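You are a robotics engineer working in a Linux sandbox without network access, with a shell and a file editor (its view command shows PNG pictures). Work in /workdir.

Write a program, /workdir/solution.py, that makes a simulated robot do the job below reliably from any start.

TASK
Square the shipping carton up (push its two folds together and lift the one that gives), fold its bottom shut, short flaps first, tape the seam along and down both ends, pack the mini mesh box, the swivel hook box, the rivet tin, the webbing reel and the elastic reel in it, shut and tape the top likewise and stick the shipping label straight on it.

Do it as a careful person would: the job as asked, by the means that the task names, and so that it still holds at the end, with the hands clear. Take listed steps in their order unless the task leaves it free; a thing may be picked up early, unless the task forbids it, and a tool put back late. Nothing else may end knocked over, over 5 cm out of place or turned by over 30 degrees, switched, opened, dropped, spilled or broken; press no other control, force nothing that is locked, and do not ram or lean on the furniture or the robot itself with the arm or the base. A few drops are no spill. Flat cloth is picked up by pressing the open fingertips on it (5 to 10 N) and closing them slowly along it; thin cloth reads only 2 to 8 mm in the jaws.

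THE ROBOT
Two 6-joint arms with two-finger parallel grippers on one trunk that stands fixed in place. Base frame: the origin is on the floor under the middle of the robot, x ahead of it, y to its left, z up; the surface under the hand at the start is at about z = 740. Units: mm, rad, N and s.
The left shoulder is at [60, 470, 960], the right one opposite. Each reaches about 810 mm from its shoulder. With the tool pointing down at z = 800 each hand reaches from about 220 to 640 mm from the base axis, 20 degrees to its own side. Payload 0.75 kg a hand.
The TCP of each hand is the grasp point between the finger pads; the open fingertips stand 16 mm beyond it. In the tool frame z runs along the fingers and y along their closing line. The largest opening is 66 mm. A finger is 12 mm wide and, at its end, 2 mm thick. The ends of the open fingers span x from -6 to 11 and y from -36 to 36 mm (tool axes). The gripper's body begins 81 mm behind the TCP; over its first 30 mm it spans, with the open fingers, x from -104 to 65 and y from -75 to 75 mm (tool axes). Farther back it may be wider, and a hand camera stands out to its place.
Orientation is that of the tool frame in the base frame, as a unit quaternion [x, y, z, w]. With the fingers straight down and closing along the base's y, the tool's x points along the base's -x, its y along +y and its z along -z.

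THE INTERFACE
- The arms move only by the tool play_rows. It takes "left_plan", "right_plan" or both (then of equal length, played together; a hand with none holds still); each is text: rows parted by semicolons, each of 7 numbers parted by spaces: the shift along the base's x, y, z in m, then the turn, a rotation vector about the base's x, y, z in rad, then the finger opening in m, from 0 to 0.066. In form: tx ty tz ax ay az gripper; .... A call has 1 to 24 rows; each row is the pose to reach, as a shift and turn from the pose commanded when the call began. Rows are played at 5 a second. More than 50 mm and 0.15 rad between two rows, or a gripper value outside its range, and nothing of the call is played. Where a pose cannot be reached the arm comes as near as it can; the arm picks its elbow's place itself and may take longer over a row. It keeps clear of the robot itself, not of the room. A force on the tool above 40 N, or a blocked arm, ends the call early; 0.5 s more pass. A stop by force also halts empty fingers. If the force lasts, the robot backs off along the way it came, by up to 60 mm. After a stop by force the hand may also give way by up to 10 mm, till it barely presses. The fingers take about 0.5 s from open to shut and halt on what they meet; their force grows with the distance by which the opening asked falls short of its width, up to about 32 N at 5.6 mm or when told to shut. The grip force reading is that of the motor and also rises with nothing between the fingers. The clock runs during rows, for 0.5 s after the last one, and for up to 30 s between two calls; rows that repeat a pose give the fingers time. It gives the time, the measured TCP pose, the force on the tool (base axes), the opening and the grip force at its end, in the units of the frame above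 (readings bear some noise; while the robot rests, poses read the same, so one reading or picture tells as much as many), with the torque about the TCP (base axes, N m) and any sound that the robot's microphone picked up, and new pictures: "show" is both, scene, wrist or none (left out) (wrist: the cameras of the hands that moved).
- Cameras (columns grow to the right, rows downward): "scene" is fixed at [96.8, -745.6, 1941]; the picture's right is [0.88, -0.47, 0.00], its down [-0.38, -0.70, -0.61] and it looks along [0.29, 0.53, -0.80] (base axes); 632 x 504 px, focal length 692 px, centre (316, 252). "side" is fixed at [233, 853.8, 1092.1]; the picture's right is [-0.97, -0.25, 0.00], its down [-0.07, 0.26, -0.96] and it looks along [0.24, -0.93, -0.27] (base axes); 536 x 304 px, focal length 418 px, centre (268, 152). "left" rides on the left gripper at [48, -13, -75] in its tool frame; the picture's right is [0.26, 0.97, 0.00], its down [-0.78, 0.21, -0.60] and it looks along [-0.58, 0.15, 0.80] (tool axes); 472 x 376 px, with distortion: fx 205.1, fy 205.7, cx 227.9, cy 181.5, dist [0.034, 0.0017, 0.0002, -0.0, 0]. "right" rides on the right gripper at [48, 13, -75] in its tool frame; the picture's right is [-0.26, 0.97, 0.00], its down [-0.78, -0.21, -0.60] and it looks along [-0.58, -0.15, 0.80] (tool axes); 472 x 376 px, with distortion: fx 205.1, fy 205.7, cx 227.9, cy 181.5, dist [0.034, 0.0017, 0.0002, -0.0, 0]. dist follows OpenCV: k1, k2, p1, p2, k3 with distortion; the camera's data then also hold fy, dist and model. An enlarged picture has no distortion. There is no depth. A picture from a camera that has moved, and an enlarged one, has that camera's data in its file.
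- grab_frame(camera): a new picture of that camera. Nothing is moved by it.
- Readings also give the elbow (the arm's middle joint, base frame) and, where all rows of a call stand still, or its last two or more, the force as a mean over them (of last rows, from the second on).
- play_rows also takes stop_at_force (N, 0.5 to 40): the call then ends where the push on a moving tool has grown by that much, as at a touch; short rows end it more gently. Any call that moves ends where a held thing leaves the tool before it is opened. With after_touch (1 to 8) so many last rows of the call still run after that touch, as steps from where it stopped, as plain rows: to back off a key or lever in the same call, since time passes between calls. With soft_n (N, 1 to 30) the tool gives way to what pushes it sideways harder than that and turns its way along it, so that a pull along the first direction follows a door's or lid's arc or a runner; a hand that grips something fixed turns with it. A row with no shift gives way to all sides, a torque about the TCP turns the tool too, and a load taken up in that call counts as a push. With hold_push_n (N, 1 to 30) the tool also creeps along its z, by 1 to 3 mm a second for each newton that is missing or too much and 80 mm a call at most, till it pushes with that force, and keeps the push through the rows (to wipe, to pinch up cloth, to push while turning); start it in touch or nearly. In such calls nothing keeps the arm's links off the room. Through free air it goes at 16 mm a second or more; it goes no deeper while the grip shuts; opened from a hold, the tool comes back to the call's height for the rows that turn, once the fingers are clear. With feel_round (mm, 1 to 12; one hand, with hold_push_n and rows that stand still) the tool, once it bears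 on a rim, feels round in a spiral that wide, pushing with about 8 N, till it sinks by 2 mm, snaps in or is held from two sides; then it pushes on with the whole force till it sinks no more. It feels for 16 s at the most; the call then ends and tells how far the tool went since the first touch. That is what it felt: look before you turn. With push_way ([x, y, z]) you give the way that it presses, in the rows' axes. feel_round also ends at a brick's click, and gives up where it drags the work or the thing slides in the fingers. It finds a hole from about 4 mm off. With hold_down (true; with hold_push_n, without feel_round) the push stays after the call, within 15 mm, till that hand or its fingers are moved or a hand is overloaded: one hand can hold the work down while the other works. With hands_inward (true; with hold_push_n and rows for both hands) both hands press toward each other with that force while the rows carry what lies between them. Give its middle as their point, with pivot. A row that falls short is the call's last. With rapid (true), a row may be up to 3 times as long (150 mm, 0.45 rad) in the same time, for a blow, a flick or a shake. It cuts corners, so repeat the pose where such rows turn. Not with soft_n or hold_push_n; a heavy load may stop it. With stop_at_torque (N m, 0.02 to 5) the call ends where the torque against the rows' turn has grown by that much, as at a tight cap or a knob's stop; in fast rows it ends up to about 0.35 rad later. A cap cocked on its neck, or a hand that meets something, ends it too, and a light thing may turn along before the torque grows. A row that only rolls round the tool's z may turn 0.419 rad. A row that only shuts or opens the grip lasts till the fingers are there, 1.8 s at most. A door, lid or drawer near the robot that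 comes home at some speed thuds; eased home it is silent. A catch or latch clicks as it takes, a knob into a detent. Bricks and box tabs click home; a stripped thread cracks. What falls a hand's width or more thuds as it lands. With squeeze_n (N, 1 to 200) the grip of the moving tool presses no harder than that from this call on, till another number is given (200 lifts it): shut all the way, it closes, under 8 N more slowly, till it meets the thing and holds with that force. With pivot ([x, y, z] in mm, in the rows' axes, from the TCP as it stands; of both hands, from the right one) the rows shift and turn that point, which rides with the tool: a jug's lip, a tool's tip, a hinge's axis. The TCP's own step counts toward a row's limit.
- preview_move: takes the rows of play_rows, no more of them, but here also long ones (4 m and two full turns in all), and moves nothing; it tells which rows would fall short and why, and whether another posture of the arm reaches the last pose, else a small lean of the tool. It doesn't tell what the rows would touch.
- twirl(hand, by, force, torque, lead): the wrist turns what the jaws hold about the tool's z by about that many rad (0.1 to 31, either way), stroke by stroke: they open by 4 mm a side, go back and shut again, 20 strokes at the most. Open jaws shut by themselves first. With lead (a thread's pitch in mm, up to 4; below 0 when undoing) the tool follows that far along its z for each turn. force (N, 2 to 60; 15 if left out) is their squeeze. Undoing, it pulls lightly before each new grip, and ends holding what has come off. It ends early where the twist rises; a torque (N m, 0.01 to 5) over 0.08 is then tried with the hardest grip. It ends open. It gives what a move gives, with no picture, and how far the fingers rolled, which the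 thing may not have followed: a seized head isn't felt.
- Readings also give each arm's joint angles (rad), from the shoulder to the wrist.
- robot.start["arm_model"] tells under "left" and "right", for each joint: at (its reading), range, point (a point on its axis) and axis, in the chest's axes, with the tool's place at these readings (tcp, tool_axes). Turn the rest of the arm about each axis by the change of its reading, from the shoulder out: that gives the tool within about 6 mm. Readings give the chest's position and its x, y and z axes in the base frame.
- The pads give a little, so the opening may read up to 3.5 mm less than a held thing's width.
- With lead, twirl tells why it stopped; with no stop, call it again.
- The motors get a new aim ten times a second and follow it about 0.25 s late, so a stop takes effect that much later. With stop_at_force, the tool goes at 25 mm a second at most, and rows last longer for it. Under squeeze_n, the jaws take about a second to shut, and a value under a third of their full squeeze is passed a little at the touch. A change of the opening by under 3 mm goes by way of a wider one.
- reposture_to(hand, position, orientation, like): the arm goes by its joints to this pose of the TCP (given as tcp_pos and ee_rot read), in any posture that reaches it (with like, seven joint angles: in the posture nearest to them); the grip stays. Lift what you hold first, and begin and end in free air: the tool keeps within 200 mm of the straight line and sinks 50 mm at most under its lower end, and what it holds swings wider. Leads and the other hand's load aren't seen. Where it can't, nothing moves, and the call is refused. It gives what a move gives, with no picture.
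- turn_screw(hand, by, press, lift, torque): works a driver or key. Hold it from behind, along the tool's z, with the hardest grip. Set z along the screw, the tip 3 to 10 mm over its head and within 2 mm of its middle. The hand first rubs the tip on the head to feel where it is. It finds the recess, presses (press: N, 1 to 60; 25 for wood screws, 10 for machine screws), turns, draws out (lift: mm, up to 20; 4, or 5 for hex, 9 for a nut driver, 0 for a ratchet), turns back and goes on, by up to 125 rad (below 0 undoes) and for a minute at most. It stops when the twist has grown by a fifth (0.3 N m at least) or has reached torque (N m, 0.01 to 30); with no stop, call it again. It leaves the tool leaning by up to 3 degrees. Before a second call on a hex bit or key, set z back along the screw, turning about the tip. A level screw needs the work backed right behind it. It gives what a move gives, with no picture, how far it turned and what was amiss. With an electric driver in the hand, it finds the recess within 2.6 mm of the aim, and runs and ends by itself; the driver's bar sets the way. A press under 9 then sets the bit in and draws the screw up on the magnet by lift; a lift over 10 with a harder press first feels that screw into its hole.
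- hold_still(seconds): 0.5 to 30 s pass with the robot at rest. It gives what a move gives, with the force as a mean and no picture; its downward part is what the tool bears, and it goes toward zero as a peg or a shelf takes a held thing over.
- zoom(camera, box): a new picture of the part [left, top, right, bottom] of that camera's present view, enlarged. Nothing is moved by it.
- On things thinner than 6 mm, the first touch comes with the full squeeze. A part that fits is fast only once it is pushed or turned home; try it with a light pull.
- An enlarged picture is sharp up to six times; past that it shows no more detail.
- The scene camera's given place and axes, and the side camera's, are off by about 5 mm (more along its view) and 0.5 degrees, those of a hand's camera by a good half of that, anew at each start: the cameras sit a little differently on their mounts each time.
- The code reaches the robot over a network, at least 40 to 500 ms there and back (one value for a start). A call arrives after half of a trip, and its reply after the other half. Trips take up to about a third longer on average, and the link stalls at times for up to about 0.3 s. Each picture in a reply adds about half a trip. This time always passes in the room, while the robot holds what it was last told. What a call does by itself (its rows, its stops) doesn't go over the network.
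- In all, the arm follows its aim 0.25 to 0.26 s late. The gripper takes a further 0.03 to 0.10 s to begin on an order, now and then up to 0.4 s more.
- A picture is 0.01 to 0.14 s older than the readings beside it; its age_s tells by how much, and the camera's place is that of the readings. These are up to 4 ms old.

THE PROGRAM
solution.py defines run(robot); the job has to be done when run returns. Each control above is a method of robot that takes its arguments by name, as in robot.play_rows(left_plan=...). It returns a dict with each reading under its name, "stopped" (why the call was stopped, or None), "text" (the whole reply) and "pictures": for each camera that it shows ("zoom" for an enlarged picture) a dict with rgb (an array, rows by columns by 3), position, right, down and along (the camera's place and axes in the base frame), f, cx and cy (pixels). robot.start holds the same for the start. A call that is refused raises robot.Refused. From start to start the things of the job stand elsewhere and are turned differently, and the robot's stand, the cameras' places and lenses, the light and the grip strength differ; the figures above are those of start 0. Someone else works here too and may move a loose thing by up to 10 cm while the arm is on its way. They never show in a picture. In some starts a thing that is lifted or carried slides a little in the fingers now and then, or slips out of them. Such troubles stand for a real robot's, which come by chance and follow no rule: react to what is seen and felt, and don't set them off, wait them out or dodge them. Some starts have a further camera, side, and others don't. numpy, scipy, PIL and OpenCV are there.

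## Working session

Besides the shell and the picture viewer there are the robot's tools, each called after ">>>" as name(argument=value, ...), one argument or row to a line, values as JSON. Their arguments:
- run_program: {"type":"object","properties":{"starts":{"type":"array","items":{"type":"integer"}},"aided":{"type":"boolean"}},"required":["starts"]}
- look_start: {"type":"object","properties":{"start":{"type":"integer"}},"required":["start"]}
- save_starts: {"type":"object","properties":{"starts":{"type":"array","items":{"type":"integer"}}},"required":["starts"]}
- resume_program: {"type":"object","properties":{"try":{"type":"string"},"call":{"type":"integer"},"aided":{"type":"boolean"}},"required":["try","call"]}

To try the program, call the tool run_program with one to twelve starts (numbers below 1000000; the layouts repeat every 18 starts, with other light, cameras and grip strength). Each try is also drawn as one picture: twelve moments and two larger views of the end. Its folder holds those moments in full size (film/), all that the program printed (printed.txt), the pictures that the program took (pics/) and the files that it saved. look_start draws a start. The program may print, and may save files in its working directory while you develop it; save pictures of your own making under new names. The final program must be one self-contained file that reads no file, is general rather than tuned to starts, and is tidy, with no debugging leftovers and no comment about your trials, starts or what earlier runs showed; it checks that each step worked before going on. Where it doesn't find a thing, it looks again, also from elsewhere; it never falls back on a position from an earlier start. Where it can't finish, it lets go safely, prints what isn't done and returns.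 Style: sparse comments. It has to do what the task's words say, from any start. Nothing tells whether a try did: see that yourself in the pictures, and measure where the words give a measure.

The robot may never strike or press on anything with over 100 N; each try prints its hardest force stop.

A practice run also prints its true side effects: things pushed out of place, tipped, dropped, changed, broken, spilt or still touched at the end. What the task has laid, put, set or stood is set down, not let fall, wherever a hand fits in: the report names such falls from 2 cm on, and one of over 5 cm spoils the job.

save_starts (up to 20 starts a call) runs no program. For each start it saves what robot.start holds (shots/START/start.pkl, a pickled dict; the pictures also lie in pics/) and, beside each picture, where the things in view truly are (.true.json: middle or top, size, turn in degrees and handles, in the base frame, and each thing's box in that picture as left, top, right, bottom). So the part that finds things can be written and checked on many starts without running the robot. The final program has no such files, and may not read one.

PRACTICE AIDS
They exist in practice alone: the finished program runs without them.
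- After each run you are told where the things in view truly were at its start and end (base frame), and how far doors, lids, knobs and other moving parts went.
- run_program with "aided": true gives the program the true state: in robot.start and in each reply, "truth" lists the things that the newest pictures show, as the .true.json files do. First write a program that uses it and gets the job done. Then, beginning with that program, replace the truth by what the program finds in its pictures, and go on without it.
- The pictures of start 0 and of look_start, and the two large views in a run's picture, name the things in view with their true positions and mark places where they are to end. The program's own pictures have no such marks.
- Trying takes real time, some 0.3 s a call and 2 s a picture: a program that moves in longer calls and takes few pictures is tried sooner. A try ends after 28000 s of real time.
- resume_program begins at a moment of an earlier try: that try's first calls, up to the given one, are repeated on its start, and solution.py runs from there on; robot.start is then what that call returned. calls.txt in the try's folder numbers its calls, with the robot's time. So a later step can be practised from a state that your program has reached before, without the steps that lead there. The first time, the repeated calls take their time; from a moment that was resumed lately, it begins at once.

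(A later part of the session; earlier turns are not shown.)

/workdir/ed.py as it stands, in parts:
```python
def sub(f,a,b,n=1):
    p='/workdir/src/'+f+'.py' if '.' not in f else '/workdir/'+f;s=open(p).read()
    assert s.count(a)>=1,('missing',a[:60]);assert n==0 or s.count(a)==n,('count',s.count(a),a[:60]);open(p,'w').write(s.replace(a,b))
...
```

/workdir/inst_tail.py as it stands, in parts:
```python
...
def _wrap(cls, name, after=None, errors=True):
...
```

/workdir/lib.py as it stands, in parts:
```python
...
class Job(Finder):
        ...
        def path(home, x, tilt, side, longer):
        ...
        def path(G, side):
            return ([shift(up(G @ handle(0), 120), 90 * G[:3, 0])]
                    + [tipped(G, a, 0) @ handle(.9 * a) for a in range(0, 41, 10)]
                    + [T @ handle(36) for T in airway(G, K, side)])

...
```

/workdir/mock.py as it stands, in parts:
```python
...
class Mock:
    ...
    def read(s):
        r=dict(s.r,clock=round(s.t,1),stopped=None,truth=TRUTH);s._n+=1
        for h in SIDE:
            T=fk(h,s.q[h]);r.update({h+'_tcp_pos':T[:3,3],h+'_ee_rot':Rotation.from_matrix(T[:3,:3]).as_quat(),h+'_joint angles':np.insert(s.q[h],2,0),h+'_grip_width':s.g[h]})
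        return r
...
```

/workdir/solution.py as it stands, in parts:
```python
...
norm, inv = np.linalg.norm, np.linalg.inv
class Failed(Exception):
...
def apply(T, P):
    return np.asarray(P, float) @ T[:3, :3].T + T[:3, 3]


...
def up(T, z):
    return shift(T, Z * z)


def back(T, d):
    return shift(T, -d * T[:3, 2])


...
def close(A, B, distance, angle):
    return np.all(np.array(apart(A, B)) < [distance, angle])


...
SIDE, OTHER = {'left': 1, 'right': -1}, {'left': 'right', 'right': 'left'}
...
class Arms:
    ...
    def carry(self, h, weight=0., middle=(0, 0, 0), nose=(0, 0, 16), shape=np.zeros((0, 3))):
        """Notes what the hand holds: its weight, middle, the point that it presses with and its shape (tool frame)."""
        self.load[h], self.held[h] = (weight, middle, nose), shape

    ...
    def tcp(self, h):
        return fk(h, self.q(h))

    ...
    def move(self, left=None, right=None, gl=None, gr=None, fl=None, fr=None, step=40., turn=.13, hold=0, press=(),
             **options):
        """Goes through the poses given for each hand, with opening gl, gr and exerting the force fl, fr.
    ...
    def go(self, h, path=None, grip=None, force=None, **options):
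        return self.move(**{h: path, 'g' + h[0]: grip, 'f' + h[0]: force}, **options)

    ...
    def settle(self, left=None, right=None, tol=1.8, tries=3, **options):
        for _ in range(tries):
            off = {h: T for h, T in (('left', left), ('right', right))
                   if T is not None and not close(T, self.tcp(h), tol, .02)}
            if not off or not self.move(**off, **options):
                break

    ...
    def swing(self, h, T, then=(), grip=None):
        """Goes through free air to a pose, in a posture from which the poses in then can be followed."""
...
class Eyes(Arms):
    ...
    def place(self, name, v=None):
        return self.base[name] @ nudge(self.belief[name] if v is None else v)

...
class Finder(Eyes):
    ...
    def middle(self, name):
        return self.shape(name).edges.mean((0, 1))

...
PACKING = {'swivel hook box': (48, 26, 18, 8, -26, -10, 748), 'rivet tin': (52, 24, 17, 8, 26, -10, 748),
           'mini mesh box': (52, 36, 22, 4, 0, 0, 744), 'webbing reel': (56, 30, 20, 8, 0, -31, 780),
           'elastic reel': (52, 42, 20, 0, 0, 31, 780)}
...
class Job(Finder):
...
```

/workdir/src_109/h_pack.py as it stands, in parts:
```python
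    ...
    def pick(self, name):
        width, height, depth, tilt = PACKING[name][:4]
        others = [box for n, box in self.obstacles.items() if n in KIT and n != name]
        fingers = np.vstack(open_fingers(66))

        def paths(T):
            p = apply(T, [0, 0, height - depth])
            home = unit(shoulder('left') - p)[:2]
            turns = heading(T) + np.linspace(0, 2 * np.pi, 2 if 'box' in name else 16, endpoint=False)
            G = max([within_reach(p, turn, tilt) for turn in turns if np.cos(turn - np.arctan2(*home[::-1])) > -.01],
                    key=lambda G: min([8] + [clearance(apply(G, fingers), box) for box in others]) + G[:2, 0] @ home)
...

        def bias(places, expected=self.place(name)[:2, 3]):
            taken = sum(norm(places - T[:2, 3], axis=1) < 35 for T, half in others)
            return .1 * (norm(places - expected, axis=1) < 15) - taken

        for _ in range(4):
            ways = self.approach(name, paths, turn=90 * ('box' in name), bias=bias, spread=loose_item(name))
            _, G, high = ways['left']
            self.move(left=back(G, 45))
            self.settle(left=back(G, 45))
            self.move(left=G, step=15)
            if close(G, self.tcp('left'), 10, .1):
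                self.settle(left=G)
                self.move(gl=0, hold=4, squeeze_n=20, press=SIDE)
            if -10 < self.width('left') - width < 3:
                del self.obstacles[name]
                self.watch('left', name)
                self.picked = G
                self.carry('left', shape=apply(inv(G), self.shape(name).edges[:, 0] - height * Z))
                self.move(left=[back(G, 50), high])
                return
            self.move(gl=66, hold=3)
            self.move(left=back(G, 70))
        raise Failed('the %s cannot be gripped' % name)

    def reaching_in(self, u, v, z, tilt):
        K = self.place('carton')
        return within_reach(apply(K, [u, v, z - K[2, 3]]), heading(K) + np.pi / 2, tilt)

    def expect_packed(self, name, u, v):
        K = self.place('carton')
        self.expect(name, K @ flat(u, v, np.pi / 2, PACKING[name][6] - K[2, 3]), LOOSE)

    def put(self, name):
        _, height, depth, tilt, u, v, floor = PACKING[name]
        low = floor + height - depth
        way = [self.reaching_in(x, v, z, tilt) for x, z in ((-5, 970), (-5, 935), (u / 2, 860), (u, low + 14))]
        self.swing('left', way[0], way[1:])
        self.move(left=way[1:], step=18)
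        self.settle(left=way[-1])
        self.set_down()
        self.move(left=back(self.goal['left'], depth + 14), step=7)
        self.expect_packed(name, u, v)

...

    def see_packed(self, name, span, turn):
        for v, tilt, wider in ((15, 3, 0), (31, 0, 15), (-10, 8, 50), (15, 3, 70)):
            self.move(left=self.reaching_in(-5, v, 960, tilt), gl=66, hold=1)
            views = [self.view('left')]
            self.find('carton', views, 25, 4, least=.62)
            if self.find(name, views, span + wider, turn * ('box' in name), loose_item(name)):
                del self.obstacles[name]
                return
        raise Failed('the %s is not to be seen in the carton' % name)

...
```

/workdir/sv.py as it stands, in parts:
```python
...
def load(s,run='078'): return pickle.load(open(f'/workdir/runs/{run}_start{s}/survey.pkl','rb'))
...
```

View /workdir/m.png

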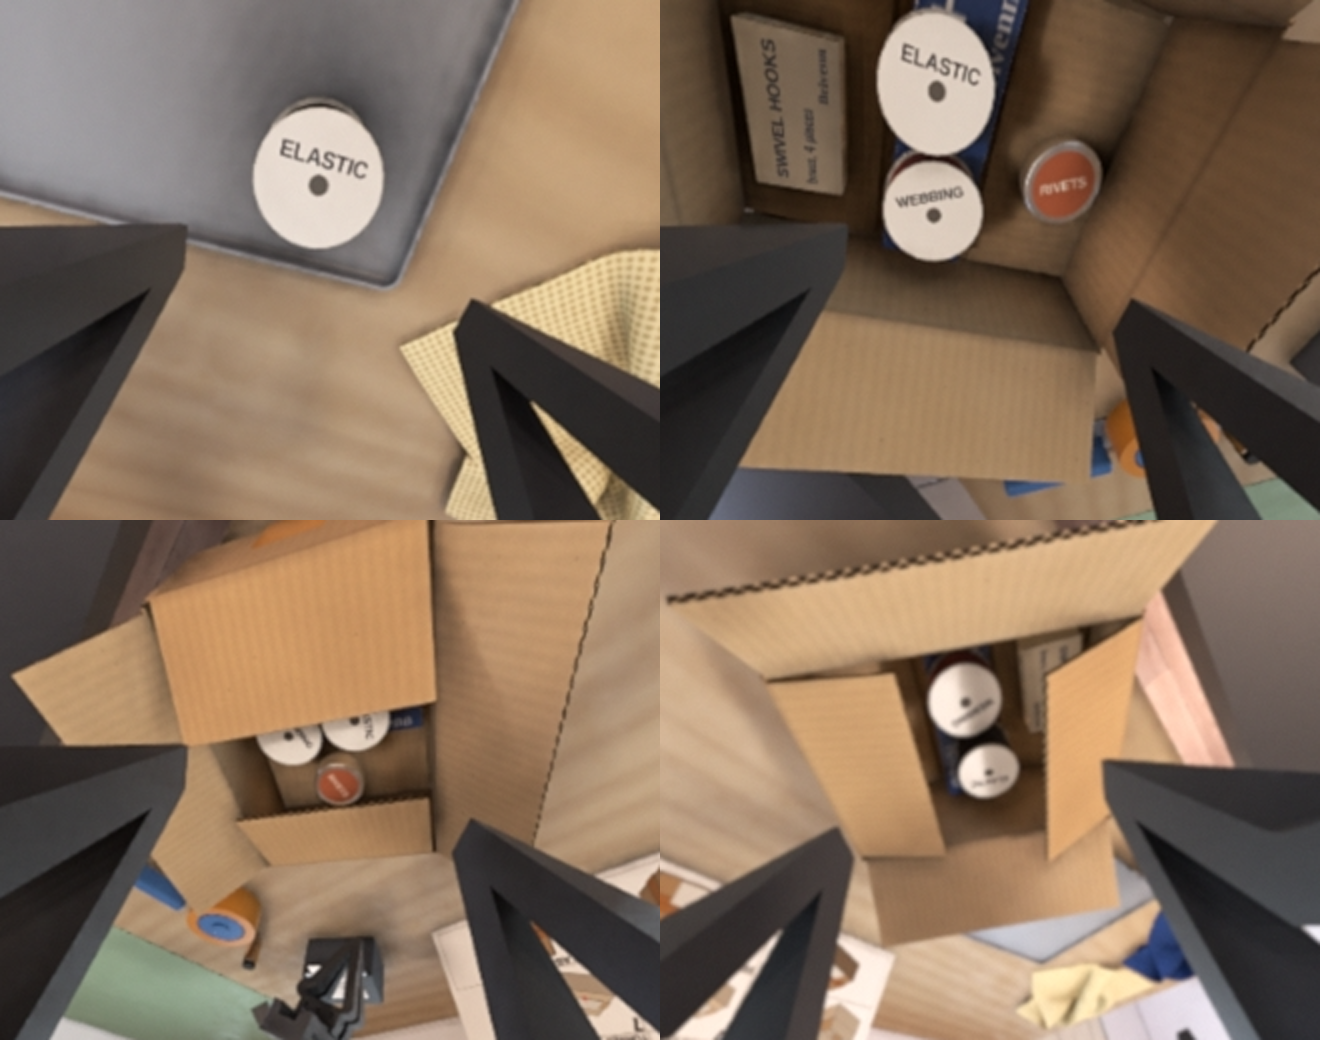

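```bash
cd /workdir && grep -n "def grip\|self\.grip\b\|def clasp\|def lower\|def reseat" src/*.py; awk '/def watch/,/def carry/' src/b_motion.py | head -30; grep -n -B8 -A6 "raise Slipped" src/*.py | cut -c1-170; awk '/def carry/,/def rest/' src/b_motion.py | head -24; cat inst.sh; grep -n "put\|stow\|see_packed\|set_down" inst_tail.py | cut -c1-200
```

```text
src/b_motion.py:79:        self.grip = {h: min(66., self.width(h)) for h in SIDE}
src/b_motion.py:98:            if self.grip[h]:
src/b_motion.py:142:            self.grip.update(grips)
src/b_motion.py:159:                grips[h] = self.grip[h] if g is None else g
src/b_motion.py:213:        return np.vstack([apply(T, np.vstack([PALM, *open_fingers(self.grip[h]), self.held[h]])), *arm])
src/b_motion.py:247:        if grip is not None and grip != self.grip[h]:
src/f_carton.py:53:def grip_angle(H):
src/f_carton.py:327:    def clasp(self, rows, force=5, **options):
    def watch(self, h, name):
        """From now till the fingers are opened, moves raise Slipped where the thing leaves them."""
        self.holding[h] = name, self.width(h)

    def check_grips(self):
        stop = self.last['stopped'] or ''
        for h, (name, width) in list(self.holding.items()):
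            if self.grip[h]:
                del self.holding[h]
            elif self.width(h) < width / 2 - 1 or 'held thing' in stop and h + ' hand' in stop:
                del self.holding[h]
                self.carry(h)
                self.rest([h])
                raise Slipped('the %s has slipped out of the hand' % name)

    def sag(self, h, q, force=0):
        weight, middle, nose = self.load[h]
        return give(h, q, weight * Z, middle) + give(h, q, force, nose)

    def rest(self, hands=SIDE):
        for h in hands:
            self.cmd[h], self.goal[h] = fk(h, self.reading(h)), self.tcp(h)
            self.drag[h], self.force[h] = np.zeros(6), np.zeros(3)

    def error(self, h, q):
        """How far the joints truly stand from their readings."""
        return np.zeros(6)

    def reading(self, h):
        return np.delete(self.last[h + '_joint angles'], 2)
src/b_motion.py-84-            self.carry(h)
src/b_motion.py-85-        self.rest()
src/b_motion.py-86-
src/b_motion.py-87-    def carry(self, h, weight=0., middle=(0, 0, 0), nose=(0, 0, 16), shape=np.zeros((0, 3))):
src/b_motion.py-88-        """Notes what the hand holds: its weight, middle, the point that it presses with and its shape (tool frame)."""
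src/b_motion.py-89-        self.load[h], self.held[h] = (weight, middle, nose), shape
src/b_motion.py-90-
src/b_motion.py-91-    def watch(self, h, name):
src/b_motion.py:92:        """From now till the fingers are opened, moves raise Slipped where the thing leaves them."""
src/b_motion.py-93-        self.holding[h] = name, self.width(h)
src/b_motion.py-94-
src/b_motion.py-95-    def check_grips(self):
src/b_motion.py-96-        stop = self.last['stopped'] or ''
src/b_motion.py-97-        for h, (name, width) in list(self.holding.items()):
src/b_motion.py-98-            if self.grip[h]:
src/b_motion.py-99-                del self.holding[h]
src/b_motion.py-100-            elif self.width(h) < width / 2 - 1 or 'held thing' in stop and h + ' hand' in stop:
src/b_motion.py-101-                del self.holding[h]
src/b_motion.py-102-                self.carry(h)
src/b_motion.py-103-                self.rest([h])
src/b_motion.py:104:                raise Slipped('the %s has slipped out of the hand' % name)
src/b_motion.py-105-
src/b_motion.py-106-    def sag(self, h, q, force=0):
src/b_motion.py-107-        weight, middle, nose = self.load[h]
src/b_motion.py-108-        return give(h, q, weight * Z, middle) + give(h, q, force, nose)
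src/b_motion.py-109-
src/b_motion.py-110-    def rest(self, hands=SIDE):
    def carry(self, h, weight=0., middle=(0, 0, 0), nose=(0, 0, 16), shape=np.zeros((0, 3))):
        """Notes what the hand holds: its weight, middle, the point that it presses with and its shape (tool frame)."""
        self.load[h], self.held[h] = (weight, middle, nose), shape

    def watch(self, h, name):
        """From now till the fingers are opened, moves raise Slipped where the thing leaves them."""
        self.holding[h] = name, self.width(h)

    def check_grips(self):
        stop = self.last['stopped'] or ''
        for h, (name, width) in list(self.holding.items()):
            if self.grip[h]:
                del self.holding[h]
            elif self.width(h) < width / 2 - 1 or 'held thing' in stop and h + ' hand' in stop:
                del self.holding[h]
                self.carry(h)
                self.rest([h])
                raise Slipped('the %s has slipped out of the hand' % name)

    def sag(self, h, q, force=0):
        weight, middle, nose = self.load[h]
        return give(h, q, weight * Z, middle) + give(h, q, force, nose)

    def rest(self, hands=SIDE):
cd /workdir; python3 build.py x; cat inst_tail.py >> solution.py
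54:_wrap(Job, 'see_packed', lambda s, r, name, *a: '      packed %s %s' % (name, apply(inv(s.place('carton')), s.place(name)[:3, 3])[:2].round()))
55:_sd = Job.set_down
56:def _set_down(s):
58:Job.set_down = _set_down
```

```bash
cd /workdir && python3 - <<'E'
from ed import sub, between
f='src/h_pack.py'
sub(f,"""        width, height, depth, tilt = PACKING[name][:4]
        others =""","""        height, depth, tilt = PACKING[name][1:4]
        others =""")
sub(f,"""            self.move(left=back(G, 45))
            self.settle(left=back(G, 45))
            self.move(left=G, step=15)
            if close(G, self.tcp('left'), 10, .1):
                self.settle(left=G)
                self.move(gl=0, hold=4, squeeze_n=20, press=SIDE)
            if -10 < self.width('left') - width < 3:
                del self.obstacles[name]
""","""            if self.seize(name, G):
                del self.obstacles[name]
""")
sub(f,"""                return
            self.move(gl=66, hold=3)
            self.move(left=back(G, 70))
        raise Failed('the %s cannot be gripped' % name)
""","""                return
        raise Failed('the %s cannot be gripped' % name)

    def seize(self, name, G):
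        \"\"\"Comes down over the thing to the pose G and grips it; backs off where it is not in the jaws.\"\"\"
        self.move(left=back(G, 45))
        self.settle(left=back(G, 45))
        self.move(left=G, step=15)
        if close(G, self.tcp('left'), 10, .1):
            self.settle(left=G)
            self.move(gl=0, hold=4, squeeze_n=20, press=SIDE)
        if -10 < self.width('left') - PACKING[name][0] < 3:
            return True
        self.move(gl=66, hold=3, squeeze_n=200)
        self.move(left=back(G, 70))
        return False
""")
s=open(f).read()
a=s.index("    def put(self, name):");b=s.index("    def see_packed(")
s=s[:a]+'''    def packed_at(self, name):
        return apply(inv(self.place('carton')), self.place(name)[:3, 3])[:2]

    def put(self, name):
        _, height, depth, tilt, u, v, floor = PACKING[name]
        low = floor + height - depth
        way = [self.reaching_in(x, v, z, tilt) for x, z in ((-5, 970), (-5, 935), (u / 2, 860), (u, low + 14))]
        self.swing('left', way[0], way[1:])
        self.move(left=way[1:], step=18)
        self.deposit(name, way[-1])

    def deposit(self, name, above):
        self.settle(left=above)
        self.set_down()
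        self.move(left=back(self.goal['left'], PACKING[name][2] + 14), step=7)
        self.expect_packed(name, *PACKING[name][4:6])

    def set_down(self):
        """Lowers the held thing the last 14 mm or so, till it bears on its place, and lets go."""
        self.move(left=up(self.goal['left'], -10), step=5, press=SIDE)
        self.move(fl=-2 * Z, hold=11, hold_push_n=3, push_way=[0, 0, -1])
        self.move(gl=66, fl=0, hold=3, squeeze_n=200)
        self.carry('left')

    def stow(self, name):
        """Sees the thing into a place where the short flaps will pass it: at an end, or on the stack in the middle."""
        tilt, end, lane = PACKING[name][3:6]
        for again in range(3):
            if end:
                self.push_home(name)
            elif again:
                self.restack(name)
            if self.tcp('left')[2, 3] < 900:
                v = np.clip(self.packed_at(name)[1], -31, 31)
                self.move(left=[self.reaching_in(x, v, z, tilt) for x, z in ((0, 860), (-5, 960))])
            self.see_packed(name, 25, 20)
            u, v = self.packed_at(name)
            if np.sign(end) * u > 62 if end else max(abs(u), abs(v - lane)) < 8 + 3 * again:
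                return
        raise Failed('the %s does not go to its place in the carton' % name)

    def push_home(self, name):
        width, height, _, tilt, end, _, floor = PACKING[name]
        u, v = self.packed_at(name)
        side, v = np.sign(end), np.clip(v, -31, 31)
        behind = np.clip(u - side * (width / 2 + 16), -36, 36)
        if self.tcp('left')[2, 3] > 900:
            self.move(left=self.reaching_in(0, v, 860, tilt), gl=0)
        self.move(left=self.reaching_in(behind, v, floor + height + 14, tilt), gl=0, hold=2)
        self.move(left=[self.reaching_in(x, v, floor + 10, tilt) for x in (behind, 20 * side)], step=10)
        self.move(gl=66, hold=3)
        self.move(left=self.reaching_in(10 * side, v, floor + 50, tilt), step=15)
        self.expect_packed(name, 83 * side, v)

    def restack(self, name):
        _, height, depth, tilt, u, v, floor = PACKING[name]
        low = floor + height - depth
        G, above = self.reaching_in(*self.packed_at(name), low, tilt), self.reaching_in(u, v, low + 14, tilt)
        if abs(self.packed_at(name)[0]) < 40 and self.seize(name, G):
            self.move(left=[up(G, 14), above], step=7)
            self.deposit(name, above)

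'''+s[b:]
open(f,'w').write(s)
E
sh inst.sh; python3 -m pyflakes solution.py 2>/dev/null | head; cat >> solution.py <<'E'

_wrap(Job, 'restack', lambda s, r, name: '!! restack %s' % name)
_put0 = Job.put
def _put_off(s, name):
    old = PACKING[name]
    off = {'mini mesh box': (10, 0), 'webbing reel': (13, 0), 'elastic reel': (-14, 3)}.get(name, (0, 0))
    PACKING[name] = old[:4] + (old[4] + off[0], old[5] + off[1], old[6])
    try:
        return _put0(s, name)
    finally:
        PACKING[name] = old
Job.put = _put_off
E
sed -n 1,30p inst_tail.py | cut -c1-160; timeout 200 python3 dry.py 13 2>&1 | tail -5
```

```text
# ---- dev instrumentation
import traceback, pickle, copy
def _log(*a): print(*a, file=open('log.txt', 'a'))
def _at(n=2):
    skip = ('go', 'move', 'clasp', 'settle', 'feel', 'play', 'view', 'run', 'w', '_at', 'after', 'follow', '<listcomp>', '<genexpr>', '<lambda>')
    f = [x for x in traceback.extract_stack() if x.filename.endswith('solution.py') and x.name not in skip]
    return ' '.join('%s:%d' % (x.name, x.lineno) for x in f[-n:])
def _wrap(cls, name, after=None, errors=True):
    old = getattr(cls, name)
    def w(s, *a, **k):
        try: r = old(s, *a, **k)
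        except Failed as e:
            if errors: _log('%.0f' % s.last['clock'], '!!', name, type(e).__name__, e, '|', _at(3))
            raise
        if after:
            o = after(s, r, *a, **k)
            if o: _log('%.0f' % s.last['clock'], o)
        return r
    setattr(cls, name, w)
_view = Eyes.view
def _v(s, camera, picture=None):
    picture = picture or s.robot.grab_frame(camera=camera)['pictures'][camera]
    v = _view(s, camera, picture); v.picture = picture; v.last = {k: x for k, x in s.last.items() if k != 'pictures'}
    return v
Eyes.view = _v
_n = [0]
def _found(s, r, name, views, *a, **k):
    if not r:
  reach 535  reach 548  ! bear:1930 rub:1924 {'rplat': 12}
  ! stroke:1975 rub:1924 {'rplat': -21}
  ! stroke:1976 rub:1924 {'rplat': -17}
  stretch {('r', 'crack_short', 1480): 574, ('r', 'crack_short', 1485): 578, ('r', 'swing', 478): 574, ('r', 'fold_short', 1458): 573, ('r', 'fold_short', 1461): 576, ('r', 'look', 1009): 576, ('r', 'leave', 2266): 579}
13 t 1153 calls 508 tray [0. 0.]
```

>>> run_program(
  starts=[193,177,190,198],
)

```text
start 193: the program ran to its end; ended at 912 s after 506 calls; force stops 0; side effects: none; picture: runs/111_start193/film.png
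truly, at the start (base frame, mm): shipping carton middle [465.0, 39.0, 742.0], turned -100.0 degrees; mini mesh box middle [406.0, 343.0, 762.0], turned 97.0 degrees; shipping carton inside top [421.0, 47.0, 828.0], turned -100.0 degrees; swivel hook box middle [496.0, 309.0, 757.0], turned 97.0 degrees; rivet tin middle [484.0, 410.0, 756.0], turned 97.0 degrees; webbing reel middle [583.0, 314.0, 759.0], turned 97.0 degrees; elastic reel middle [571.0, 413.0, 765.0], turned 97.0 degrees; shipping label middle [673.0, -316.0, 815.0], turned -122.0 degrees; shipping carton front bottom flap middle [373.0, 55.0, 742.0], turned to 0.0 degrees (shut 90.0, open 0.0); shipping carton back bottom flap middle [342.0, -112.0, 752.0], turned to 0.0 degrees (shut 90.0, open 0.0); shipping carton left bottom flap middle [383.0, 89.0, 749.0], turned to 0.0 degrees (shut 90.0, open 0.0); shipping carton back wall middle [435.0, -129.0, 752.0], turned to 178.0 degrees (shut 90.0, open 0.0); shipping carton left wall middle [471.0, 73.0, 749.0], turned to 2.0 degrees (shut 90.0, open 0.0); shipping carton front top flap middle [557.0, 22.0, 742.0], turned to 0.0 degrees (shut 90.0, open 0.0); shipping carton back top flap middle [527.0, -145.0, 752.0], turned to 0.0 degrees (shut 90.0, open 0.0); shipping carton left top flap middle [560.0, 57.0, 749.0], turned to 0.0 degrees (shut 90.0, open 0.0)
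truly, at the end (base frame, mm): shipping carton middle [302.0, -73.0, 792.0], turned 146.0 degrees; mini mesh box middle [371.0, -23.0, 765.0], turned 43.0 degrees; shipping carton inside top [351.0, -1.0, 748.0], turned 146.0 degrees; swivel hook box middle [273.0, 35.0, 760.0], turned 61.0 degrees; rivet tin middle [414.0, -55.0, 759.0], turned -11.0 degrees; webbing reel middle [340.0, -36.0, 796.0], turned -25.0 degrees; elastic reel middle [355.0, 45.0, 777.0], turned -21.0 degrees; shipping label middle [673.0, -316.0, 815.0], turned -122.0 degrees; blue tape gun middle [427.0, -379.0, 769.0], turned -5.0 degrees; shipping carton front top flap middle [285.0, -97.0, 875.0], turned to -42.6 degrees (shut 90.0, open 0.0); shipping carton back top flap middle [412.0, 98.0, 875.0], turned to -43.0 degrees (shut 90.0, open 0.0); picking tray middle [473.0, 380.0, 746.0], turned 96.0 degrees; shipping carton left top flap middle [449.0, -69.0, 882.0], turned to 0.0 degrees (shut 90.0, open 0.0); shipping carton right top flap middle [248.0, 69.0, 882.0], turned to 0.0 degrees (shut 90.0, open 0.0); shipping carton left wall middle [449.0, -69.0, 792.0], turned to 88.0 degrees (shut 90.0, open 0.0); shipping carton back wall middle [395.0, 73.0, 792.0], turned to 92.0 degrees (shut 90.0, open 0.0)
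truly, parts that move: shipping carton front bottom flap turns from 90 (shut) to 0 (open) degrees: 0 at the start, -1.3 to 90.3 on the way, 90 at the end; shipping carton back bottom flap turns from 90 (shut) to 0 (open) degrees: 0 at the start, -1.4 to 90.3 on the way, 90 at the end; shipping carton left bottom flap turns from 90 (shut) to 0 (open) degrees: 0 at the start, 0 to 146.7 on the way, 89.7 at the end; shipping carton back wall turns from 90 (shut) to 0 (open) degrees: 178 at the start, 45 to 178 on the way, 92 at the end; shipping carton left wall turns from 90 (shut) to 0 (open) degrees: 2 at the start, 2 to 135 on the way, 88 at the end; shipping carton front top flap turns from 90 (shut) to 0 (open) degrees: 0 at the start, -75.8 to 2.3 on the way, -42.6 at the end; shipping carton back top flap turns from 90 (shut) to 0 (open) degrees: 0 at the start, -76.5 to 1.9 on the way, -43 at the end; shipping carton left top flap turns from 90 (shut) to 0 (open) degrees: 0 at the start, 0 to 0 on the way, 0 at the end
Stopped: the elastic reel does not go to its place in the carton. Not done: packing, folding the short top flaps, folding the long top flaps, taping the top, labelling, putting the tray back.

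start 177: the program ran to its end; ended at 975 s after 522 calls; force stops 0; side effects: picking tray was pushed out of place; picture: runs/111_start177/film.png
truly, at the start (base frame, mm): shipping carton middle [453.0, 130.0, 742.0], turned -98.0 degrees; mini mesh box middle [563.0, 517.0, 762.0], turned 0.0 degrees; shipping carton inside top [409.0, 136.0, 828.0], turned -98.0 degrees; swivel hook box middle [518.0, 432.0, 757.0], turned 0.0 degrees; rivet tin middle [620.0, 432.0, 756.0], turned 0.0 degrees; webbing reel middle [513.0, 345.0, 759.0], turned 0.0 degrees; elastic reel middle [613.0, 345.0, 765.0], turned 0.0 degrees; shipping label middle [696.0, -312.0, 815.0], turned -97.0 degrees; shipping carton back bottom flap middle [338.0, -26.0, 752.0], turned to 0.0 degrees (shut 90.0, open 0.0); navy mesh sample middle [359.0, 755.0, 757.0]; shipping carton right bottom flap middle [337.0, -61.0, 745.0], turned to -0.0 degrees (shut 90.0, open 0.0); shipping carton back wall middle [431.0, -38.0, 752.0], turned to 178.0 degrees (shut 90.0, open 0.0); shipping carton right wall middle [426.0, -73.0, 745.0], turned to 2.0 degrees (shut 90.0, open 0.0); shipping carton front bottom flap middle [360.0, 143.0, 742.0], turned to 0.0 degrees (shut 90.0, open 0.0); shipping carton left bottom flap middle [369.0, 177.0, 749.0], turned to 0.0 degrees (shut 90.0, open 0.0); shipping carton back top flap middle [524.0, -51.0, 752.0], turned to 0.0 degrees (shut 90.0, open 0.0)
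truly, at the end (base frame, mm): shipping carton middle [308.0, -76.0, 792.0], turned 144.0 degrees; mini mesh box middle [370.0, -22.0, 764.0], turned -136.0 degrees; shipping carton inside top [358.0, -6.0, 748.0], turned 144.0 degrees; swivel hook box middle [282.0, 34.0, 760.0], turned -121.0 degrees; rivet tin middle [413.0, -57.0, 759.0], turned -127.0 degrees; webbing reel middle [331.0, -35.0, 796.0], turned -134.0 degrees; elastic reel middle [353.0, 47.0, 771.0], turned -138.0 degrees; shipping label middle [696.0, -312.0, 815.0], turned -97.0 degrees; blue tape gun middle [402.0, -278.0, 769.0], turned -1.0 degrees; shipping carton front top flap middle [290.0, -100.0, 875.0], turned to -42.8 degrees (shut 90.0, open 0.0); shipping carton back top flap middle [421.0, 92.0, 875.0], turned to -42.4 degrees (shut 90.0, open 0.0); shipping carton left top flap middle [455.0, -75.0, 882.0], turned to -0.0 degrees (shut 90.0, open 0.0); shipping carton right top flap middle [258.0, 67.0, 882.0], turned to 0.7 degrees (shut 90.0, open 0.0); shipping carton left wall middle [455.0, -75.0, 792.0], turned to 87.8 degrees (shut 90.0, open 0.0); shipping carton back wall middle [404.0, 68.0, 792.0], turned to 92.2 degrees (shut 90.0, open 0.0); picking tray middle [540.0, 489.0, 746.0], turned 0.0 degrees
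truly, parts that move: shipping carton back bottom flap turns from 90 (shut) to 0 (open) degrees: 0 at the start, -1.4 to 90.3 on the way, 90 at the end; shipping carton right bottom flap turns from 90 (shut) to 0 (open) degrees: -0 at the start, -0 to 143.3 on the way, 89.7 at the end; shipping carton back wall turns from 90 (shut) to 0 (open) degrees: 178 at the start, 45 to 178 on the way, 92.2 at the end; shipping carton right wall turns from 90 (shut) to 0 (open) degrees: 2 at the start, 2 to 135 on the way, 87.8 at the end; shipping carton front bottom flap turns from 90 (shut) to 0 (open) degrees: 0 at the start, -1.4 to 90.3 on the way, 90 at the end; shipping carton left bottom flap turns from 90 (shut) to 0 (open) degrees: 0 at the start, 0 to 145.6 on the way, 89.7 at the end; shipping carton back top flap turns from 90 (shut) to 0 (open) degrees: 0 at the start, -75.6 to 1.4 on the way, -42.4 at the end; shipping carton left wall turns from 90 (shut) to 0 (open) degrees: 2 at the start, 2 to 135 on the way, 87.8 at the end
Stopped: the elastic reel does not go to its place in the carton. Not done: packing, folding the short top flaps, folding the long top flaps, taping the top, labelling, putting the tray back.

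start 190: the program ran to its end; ended at 1497 s after 810 calls; force stops 0; side effects: none; picture: runs/111_start190/film.png
truly, at the start (base frame, mm): shipping carton middle [385.0, 102.0, 742.0], turned -102.0 degrees; mini mesh box middle [605.0, 254.0, 762.0], turned 180.0 degrees; shipping carton inside top [341.0, 111.0, 828.0], turned -102.0 degrees; swivel hook box middle [650.0, 339.0, 757.0], turned 180.0 degrees; rivet tin middle [548.0, 339.0, 756.0], turned 180.0 degrees; webbing reel middle [655.0, 426.0, 759.0], turned 180.0 degrees; elastic reel middle [555.0, 426.0, 765.0], turned 180.0 degrees; shipping label middle [607.0, -333.0, 815.0], turned -76.0 degrees; shipping carton back wall middle [349.0, -64.0, 752.0], turned to 178.0 degrees (shut 90.0, open 0.0); shipping carton right wall middle [342.0, -99.0, 745.0], turned to 2.0 degrees (shut 90.0, open 0.0); shipping carton back bottom flap middle [258.0, -45.0, 752.0], turned to 0.0 degrees (shut 90.0, open 0.0); shipping carton back top flap middle [441.0, -84.0, 752.0], turned to 0.0 degrees (shut 90.0, open 0.0); shipping carton right bottom flap middle [254.0, -80.0, 745.0], turned to -0.0 degrees (shut 90.0, open 0.0); navy mesh sample middle [309.0, 705.0, 757.0]; shipping carton front bottom flap middle [293.0, 122.0, 742.0], turned to 0.0 degrees (shut 90.0, open 0.0); shipping carton left wall middle [392.0, 136.0, 749.0], turned to 2.0 degrees (shut 90.0, open 0.0)
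truly, at the end (base frame, mm): shipping carton middle [302.0, -77.0, 792.0], turned 144.0 degrees; mini mesh box middle [361.0, -8.0, 763.0], turned 53.0 degrees; shipping carton inside top [354.0, -7.0, 748.0], turned 144.0 degrees; swivel hook box middle [276.0, 28.0, 760.0], turned 58.0 degrees; rivet tin middle [415.0, -61.0, 759.0], turned 53.0 degrees; webbing reel middle [333.0, -29.0, 796.0], turned 53.0 degrees; elastic reel middle [372.0, 19.0, 802.0], turned 58.0 degrees; shipping label middle [329.0, -38.0, 845.0], turned 53.0 degrees; blue tape gun middle [354.0, -300.0, 769.0], turned -18.0 degrees; shipping carton left top flap middle [416.0, -54.0, 839.0], turned to 89.9 degrees (shut 90.0, open 0.0); shipping carton front top flap middle [328.0, -42.0, 843.0], turned to 90.2 degrees (shut 90.0, open 0.0); shipping carton right top flap middle [290.0, 40.0, 839.0], turned to 89.9 degrees (shut 90.0, open 0.0); shipping carton back top flap middle [378.0, 29.0, 843.0], turned to 90.1 degrees (shut 90.0, open 0.0); shipping carton back wall middle [403.0, 64.0, 792.0], turned to 90.8 degrees (shut 90.0, open 0.0); shipping carton left wall middle [451.0, -79.0, 792.0], turned to 89.2 degrees (shut 90.0, open 0.0); shipping carton right wall middle [255.0, 66.0, 792.0], turned to 89.2 degrees (shut 90.0, open 0.0)
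truly, parts that move: shipping carton back wall turns from 90 (shut) to 0 (open) degrees: 178 at the start, 45 to 178 on the way, 90.8 at the end; shipping carton right wall turns from 90 (shut) to 0 (open) degrees: 2 at the start, 2 to 135 on the way, 89.2 at the end; shipping carton back bottom flap turns from 90 (shut) to 0 (open) degrees: 0 at the start, -1.5 to 90.3 on the way, 90 at the end; shipping carton back top flap turns from 90 (shut) to 0 (open) degrees: 0 at the start, -76.1 to 90.3 on the way, 90.1 at the end; shipping carton right bottom flap turns from 90 (shut) to 0 (open) degrees: -0 at the start, -0 to 143.9 on the way, 89.7 at the end; shipping carton front bottom flap turns from 90 (shut) to 0 (open) degrees: 0 at the start, -1.4 to 90.3 on the way, 90 at the end; shipping carton left wall turns from 90 (shut) to 0 (open) degrees: 2 at the start, 2 to 135 on the way, 89.2 at the end; shipping carton left bottom flap turns from 90 (shut) to 0 (open) degrees: 0 at the start, 0 to 146 on the way, 89.7 at the end
The carton is packed and labelled.

start 198: the program ran to its end; ended at 1584 s after 714 calls; force stops 0; side effects: none; picture: runs/111_start198/film.png
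truly, at the start (base frame, mm): shipping carton middle [445.0, -60.0, 742.0], turned -84.0 degrees; mini mesh box middle [599.0, 241.0, 762.0], turned -106.0 degrees; shipping carton inside top [400.0, -65.0, 828.0], turned -84.0 degrees; swivel hook box middle [529.0, 308.0, 757.0], turned -106.0 degrees; rivet tin middle [502.0, 210.0, 756.0], turned -106.0 degrees; webbing reel middle [447.0, 336.0, 759.0], turned -106.0 degrees; elastic reel middle [420.0, 240.0, 765.0], turned -106.0 degrees; shipping label middle [636.0, -415.0, 815.0], turned -95.0 degrees; shipping carton front bottom flap middle [351.0, -70.0, 742.0], turned to 0.0 degrees (shut 90.0, open 0.0); shipping carton left bottom flap middle [351.0, -35.0, 749.0], turned to 0.0 degrees (shut 90.0, open 0.0); shipping carton back bottom flap middle [370.0, -239.0, 752.0], turned to 0.0 degrees (shut 90.0, open 0.0); shipping carton left wall middle [441.0, -25.0, 749.0], turned to 2.0 degrees (shut 90.0, open 0.0); shipping carton right bottom flap middle [378.0, -274.0, 745.0], turned to -0.0 degrees (shut 90.0, open 0.0); shipping carton back wall middle [463.0, -229.0, 752.0], turned to 178.0 degrees (shut 90.0, open 0.0); shipping carton front top flap middle [538.0, -50.0, 742.0], turned to 0.0 degrees (shut 90.0, open 0.0); shipping carton left top flap middle [530.0, -16.0, 749.0], turned to 0.0 degrees (shut 90.0, open 0.0)
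truly, at the end (base frame, mm): shipping carton middle [297.0, -71.0, 792.0], turned 144.0 degrees; mini mesh box middle [355.0, -3.0, 761.0], turned 54.0 degrees; shipping carton inside top [348.0, 0.0, 748.0], turned 144.0 degrees; swivel hook box middle [272.0, 32.0, 760.0], turned 60.0 degrees; rivet tin middle [410.0, -57.0, 759.0], turned 144.0 degrees; webbing reel middle [326.0, -23.0, 794.0], turned 121.0 degrees; elastic reel middle [366.0, 24.0, 800.0], turned 144.0 degrees; shipping label middle [319.0, -34.0, 845.0], turned 54.0 degrees; blue tape gun middle [416.0, -456.0, 769.0], turned -14.0 degrees; picking tray middle [516.0, 270.0, 746.0], turned -106.0 degrees; shipping carton left top flap middle [410.0, -46.0, 839.0], turned to 89.9 degrees (shut 90.0, open 0.0); shipping carton front top flap middle [322.0, -36.0, 843.0], turned to 90.2 degrees (shut 90.0, open 0.0); shipping carton right top flap middle [284.0, 47.0, 839.0], turned to 89.9 degrees (shut 90.0, open 0.0); shipping carton back top flap middle [372.0, 36.0, 843.0], turned to 90.1 degrees (shut 90.0, open 0.0); shipping carton back wall middle [397.0, 71.0, 792.0], turned to 90.8 degrees (shut 90.0, open 0.0); shipping carton left wall middle [446.0, -71.0, 792.0], turned to 89.2 degrees (shut 90.0, open 0.0)
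truly, parts that move: shipping carton front bottom flap turns from 90 (shut) to 0 (open) degrees: 0 at the start, -1.3 to 90.3 on the way, 90 at the end; shipping carton left bottom flap turns from 90 (shut) to 0 (open) degrees: 0 at the start, 0 to 145.2 on the way, 89.7 at the end; shipping carton back bottom flap turns from 90 (shut) to 0 (open) degrees: 0 at the start, -1.4 to 90.3 on the way, 90 at the end; shipping carton left wall turns from 90 (shut) to 0 (open) degrees: 2 at the start, 2 to 135 on the way, 89.2 at the end; shipping carton right bottom flap turns from 90 (shut) to 0 (open) degrees: -0 at the start, -0 to 142.9 on the way, 89.7 at the end; shipping carton back wall turns from 90 (shut) to 0 (open) degrees: 178 at the start, 45 to 178 on the way, 90.8 at the end; shipping carton front top flap turns from 90 (shut) to 0 (open) degrees: 0 at the start, -77.3 to 90.3 on the way, 90.2 at the end; shipping carton left top flap turns from 90 (shut) to 0 (open) degrees: 0 at the start, 0 to 141.3 on the way, 89.9 at the end
The carton is packed and labelled.
```

```bash
cd /workdir; for s in 193 177 190 198; do echo == $s; grep "packed\|restack\|set down\|!! \(STOP\|play\|miss\)\|weak" runs/111_start$s/log.txt | awk '/packed swivel/{p=1} p' | cut -c1-130 | head -32; done; for s in 193 177; do ls runs/111_start$s/pics | grep png | tail -12 | tr '\n' ' '; echo; done
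```

```text
== 193
699       packed swivel hook box [-82. -13.]
      set down from 768 to 751
739       packed rivet tin [83. -8.]
      set down from 773 to 757
773       packed mini mesh box [ 8. -1.]
      set down from 804 to 791
809       packed webbing reel [ 11. -28.]
      set down from 805 to 788
827 !! restack webbing reel
830       packed webbing reel [ -4. -31.]
      set down from 817 to 800
870       packed elastic reel [-32.  46.]
882 !! restack elastic reel
885 !! miss 1 elastic reel share 0.33 | stow:2120 see_packed:2152 _found:2315
886    weak elastic reel 0.50 | see_packed:2152 _found:2316
886       packed elastic reel [-17.  43.]
897 !! restack elastic reel
899 !! miss 2 elastic reel share 0.46 | stow:2120 see_packed:2152 _found:2315
901       packed elastic reel [-24.  45.]
== 177
740       packed swivel hook box [-81. -11.]
      set down from 769 to 751
782       packed rivet tin [76. -9.]
      set down from 772 to 760
826       packed mini mesh box [7. 3.]
      set down from 803 to 793
861       packed webbing reel [ 12. -31.]
      set down from 803 to 789
881 !! restack webbing reel
884       packed webbing reel [ -6. -33.]
      set down from 817 to 803
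920    weak elastic reel 0.50 | see_packed:2152 _found:2316
920       packed elastic reel [-26.  55.]
938 !! restack elastic reel
940 !! miss 1 elastic reel share 0.25 | stow:2120 see_packed:2152 _found:2315
942 !! miss 2 elastic reel share 0.33 | stow:2120 see_packed:2152 _found:2315
944    weak elastic reel 0.50 | see_packed:2152 _found:2316
944       packed elastic reel [-10. -30.]
960 !! restack elastic reel
963       packed elastic reel [ -6. -34.]
== 190
901       packed swivel hook box [-81. -16.]
      set down from 769 to 748
941       packed rivet tin [80. -9.]
      set down from 771 to 753
979       packed mini mesh box [6. 5.]
      set down from 805 to 788
1016       packed webbing reel [ 10. -34.]
      set down from 803 to 788
1033 !! restack webbing reel
1036       packed webbing reel [ -3. -28.]
      set down from 815 to 799
1068       packed elastic reel [-18.  32.]
      set down from 816 to 801
1085 !! restack elastic reel
1088       packed elastic reel [-0. 33.]
== 198
835       packed swivel hook box [-78. -19.]
      set down from 767 to 752
888       packed rivet tin [82. -9.]
      set down from 773 to 760
948       packed mini mesh box [7. 2.]
      set down from 802 to 788
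989       packed webbing reel [  8. -31.]
      set down from 803 to 789
1012 !! restack webbing reel
1015       packed webbing reel [ -5. -30.]
      set down from 816 to 801
1057       packed elastic reel [-16.  34.]
      set down from 815 to 797
1082 !! restack elastic reel
1085       packed elastic reel [-1. 31.]
446_left.png 450_left.png 467_left.png 471_left.png 488_left.png 505_left.png 509_left.png 530_left.png 541_left.png 543_left.png 552_left.png 554_left.png 
460_left.png 464_left.png 485_left.png 490_left.png 504_left.png 521_left.png 525_left.png 540_left.png 553_left.png 555_left.png 557_left.png 570_left.png 
```

```bash
cd /workdir && python3 - <<'E'
import cv2,numpy as np,glob,json,os
rows=[]
for s in (193,177):
    fs=sorted(glob.glob(f'runs/111_start{s}/pics/*_left.png'),key=lambda f:int(os.path.basename(f).split('_')[0]))
    keep=[]
    for f in fs:
        p=json.load(open(f[:-4]+'.json'))['position'];n=int(os.path.basename(f).split('_')[0])
        if n>440 and 280<p[0]<400 and -40<p[1]<110 and 1000<p[2]<1060: keep.append(f)
    keep=keep[-8:];print(keep)
    ims=[]
    for f in keep:
        im=cv2.resize(cv2.imread(f)[0:200,100:330],None,fx=2,fy=2,interpolation=cv2.INTER_CUBIC)
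        cv2.putText(im,f'{s} '+os.path.basename(f)[:3],(4,390),0,.7,(0,255,255),2);ims.append(im)
    ims+=[ims[0]*0]*(8-len(ims))
    rows+=[np.hstack(ims[:4]),np.hstack(ims[4:])]
cv2.imwrite('m.png',np.vstack(rows))
E
```

```text
['runs/111_start193/pics/467_left.png', 'runs/111_start193/pics/488_left.png', 'runs/111_start193/pics/505_left.png', 'runs/111_start193/pics/530_left.png', 'runs/111_start193/pics/541_left.png', 'runs/111_start193/pics/543_left.png', 'runs/111_start193/pics/552_left.png', 'runs/111_start193/pics/554_left.png']
['runs/111_start177/pics/485_left.png', 'runs/111_start177/pics/504_left.png', 'runs/111_start177/pics/521_left.png', 'runs/111_start177/pics/540_left.png', 'runs/111_start177/pics/553_left.png', 'runs/111_start177/pics/555_left.png', 'runs/111_start177/pics/557_left.png', 'runs/111_start177/pics/570_left.png']
```

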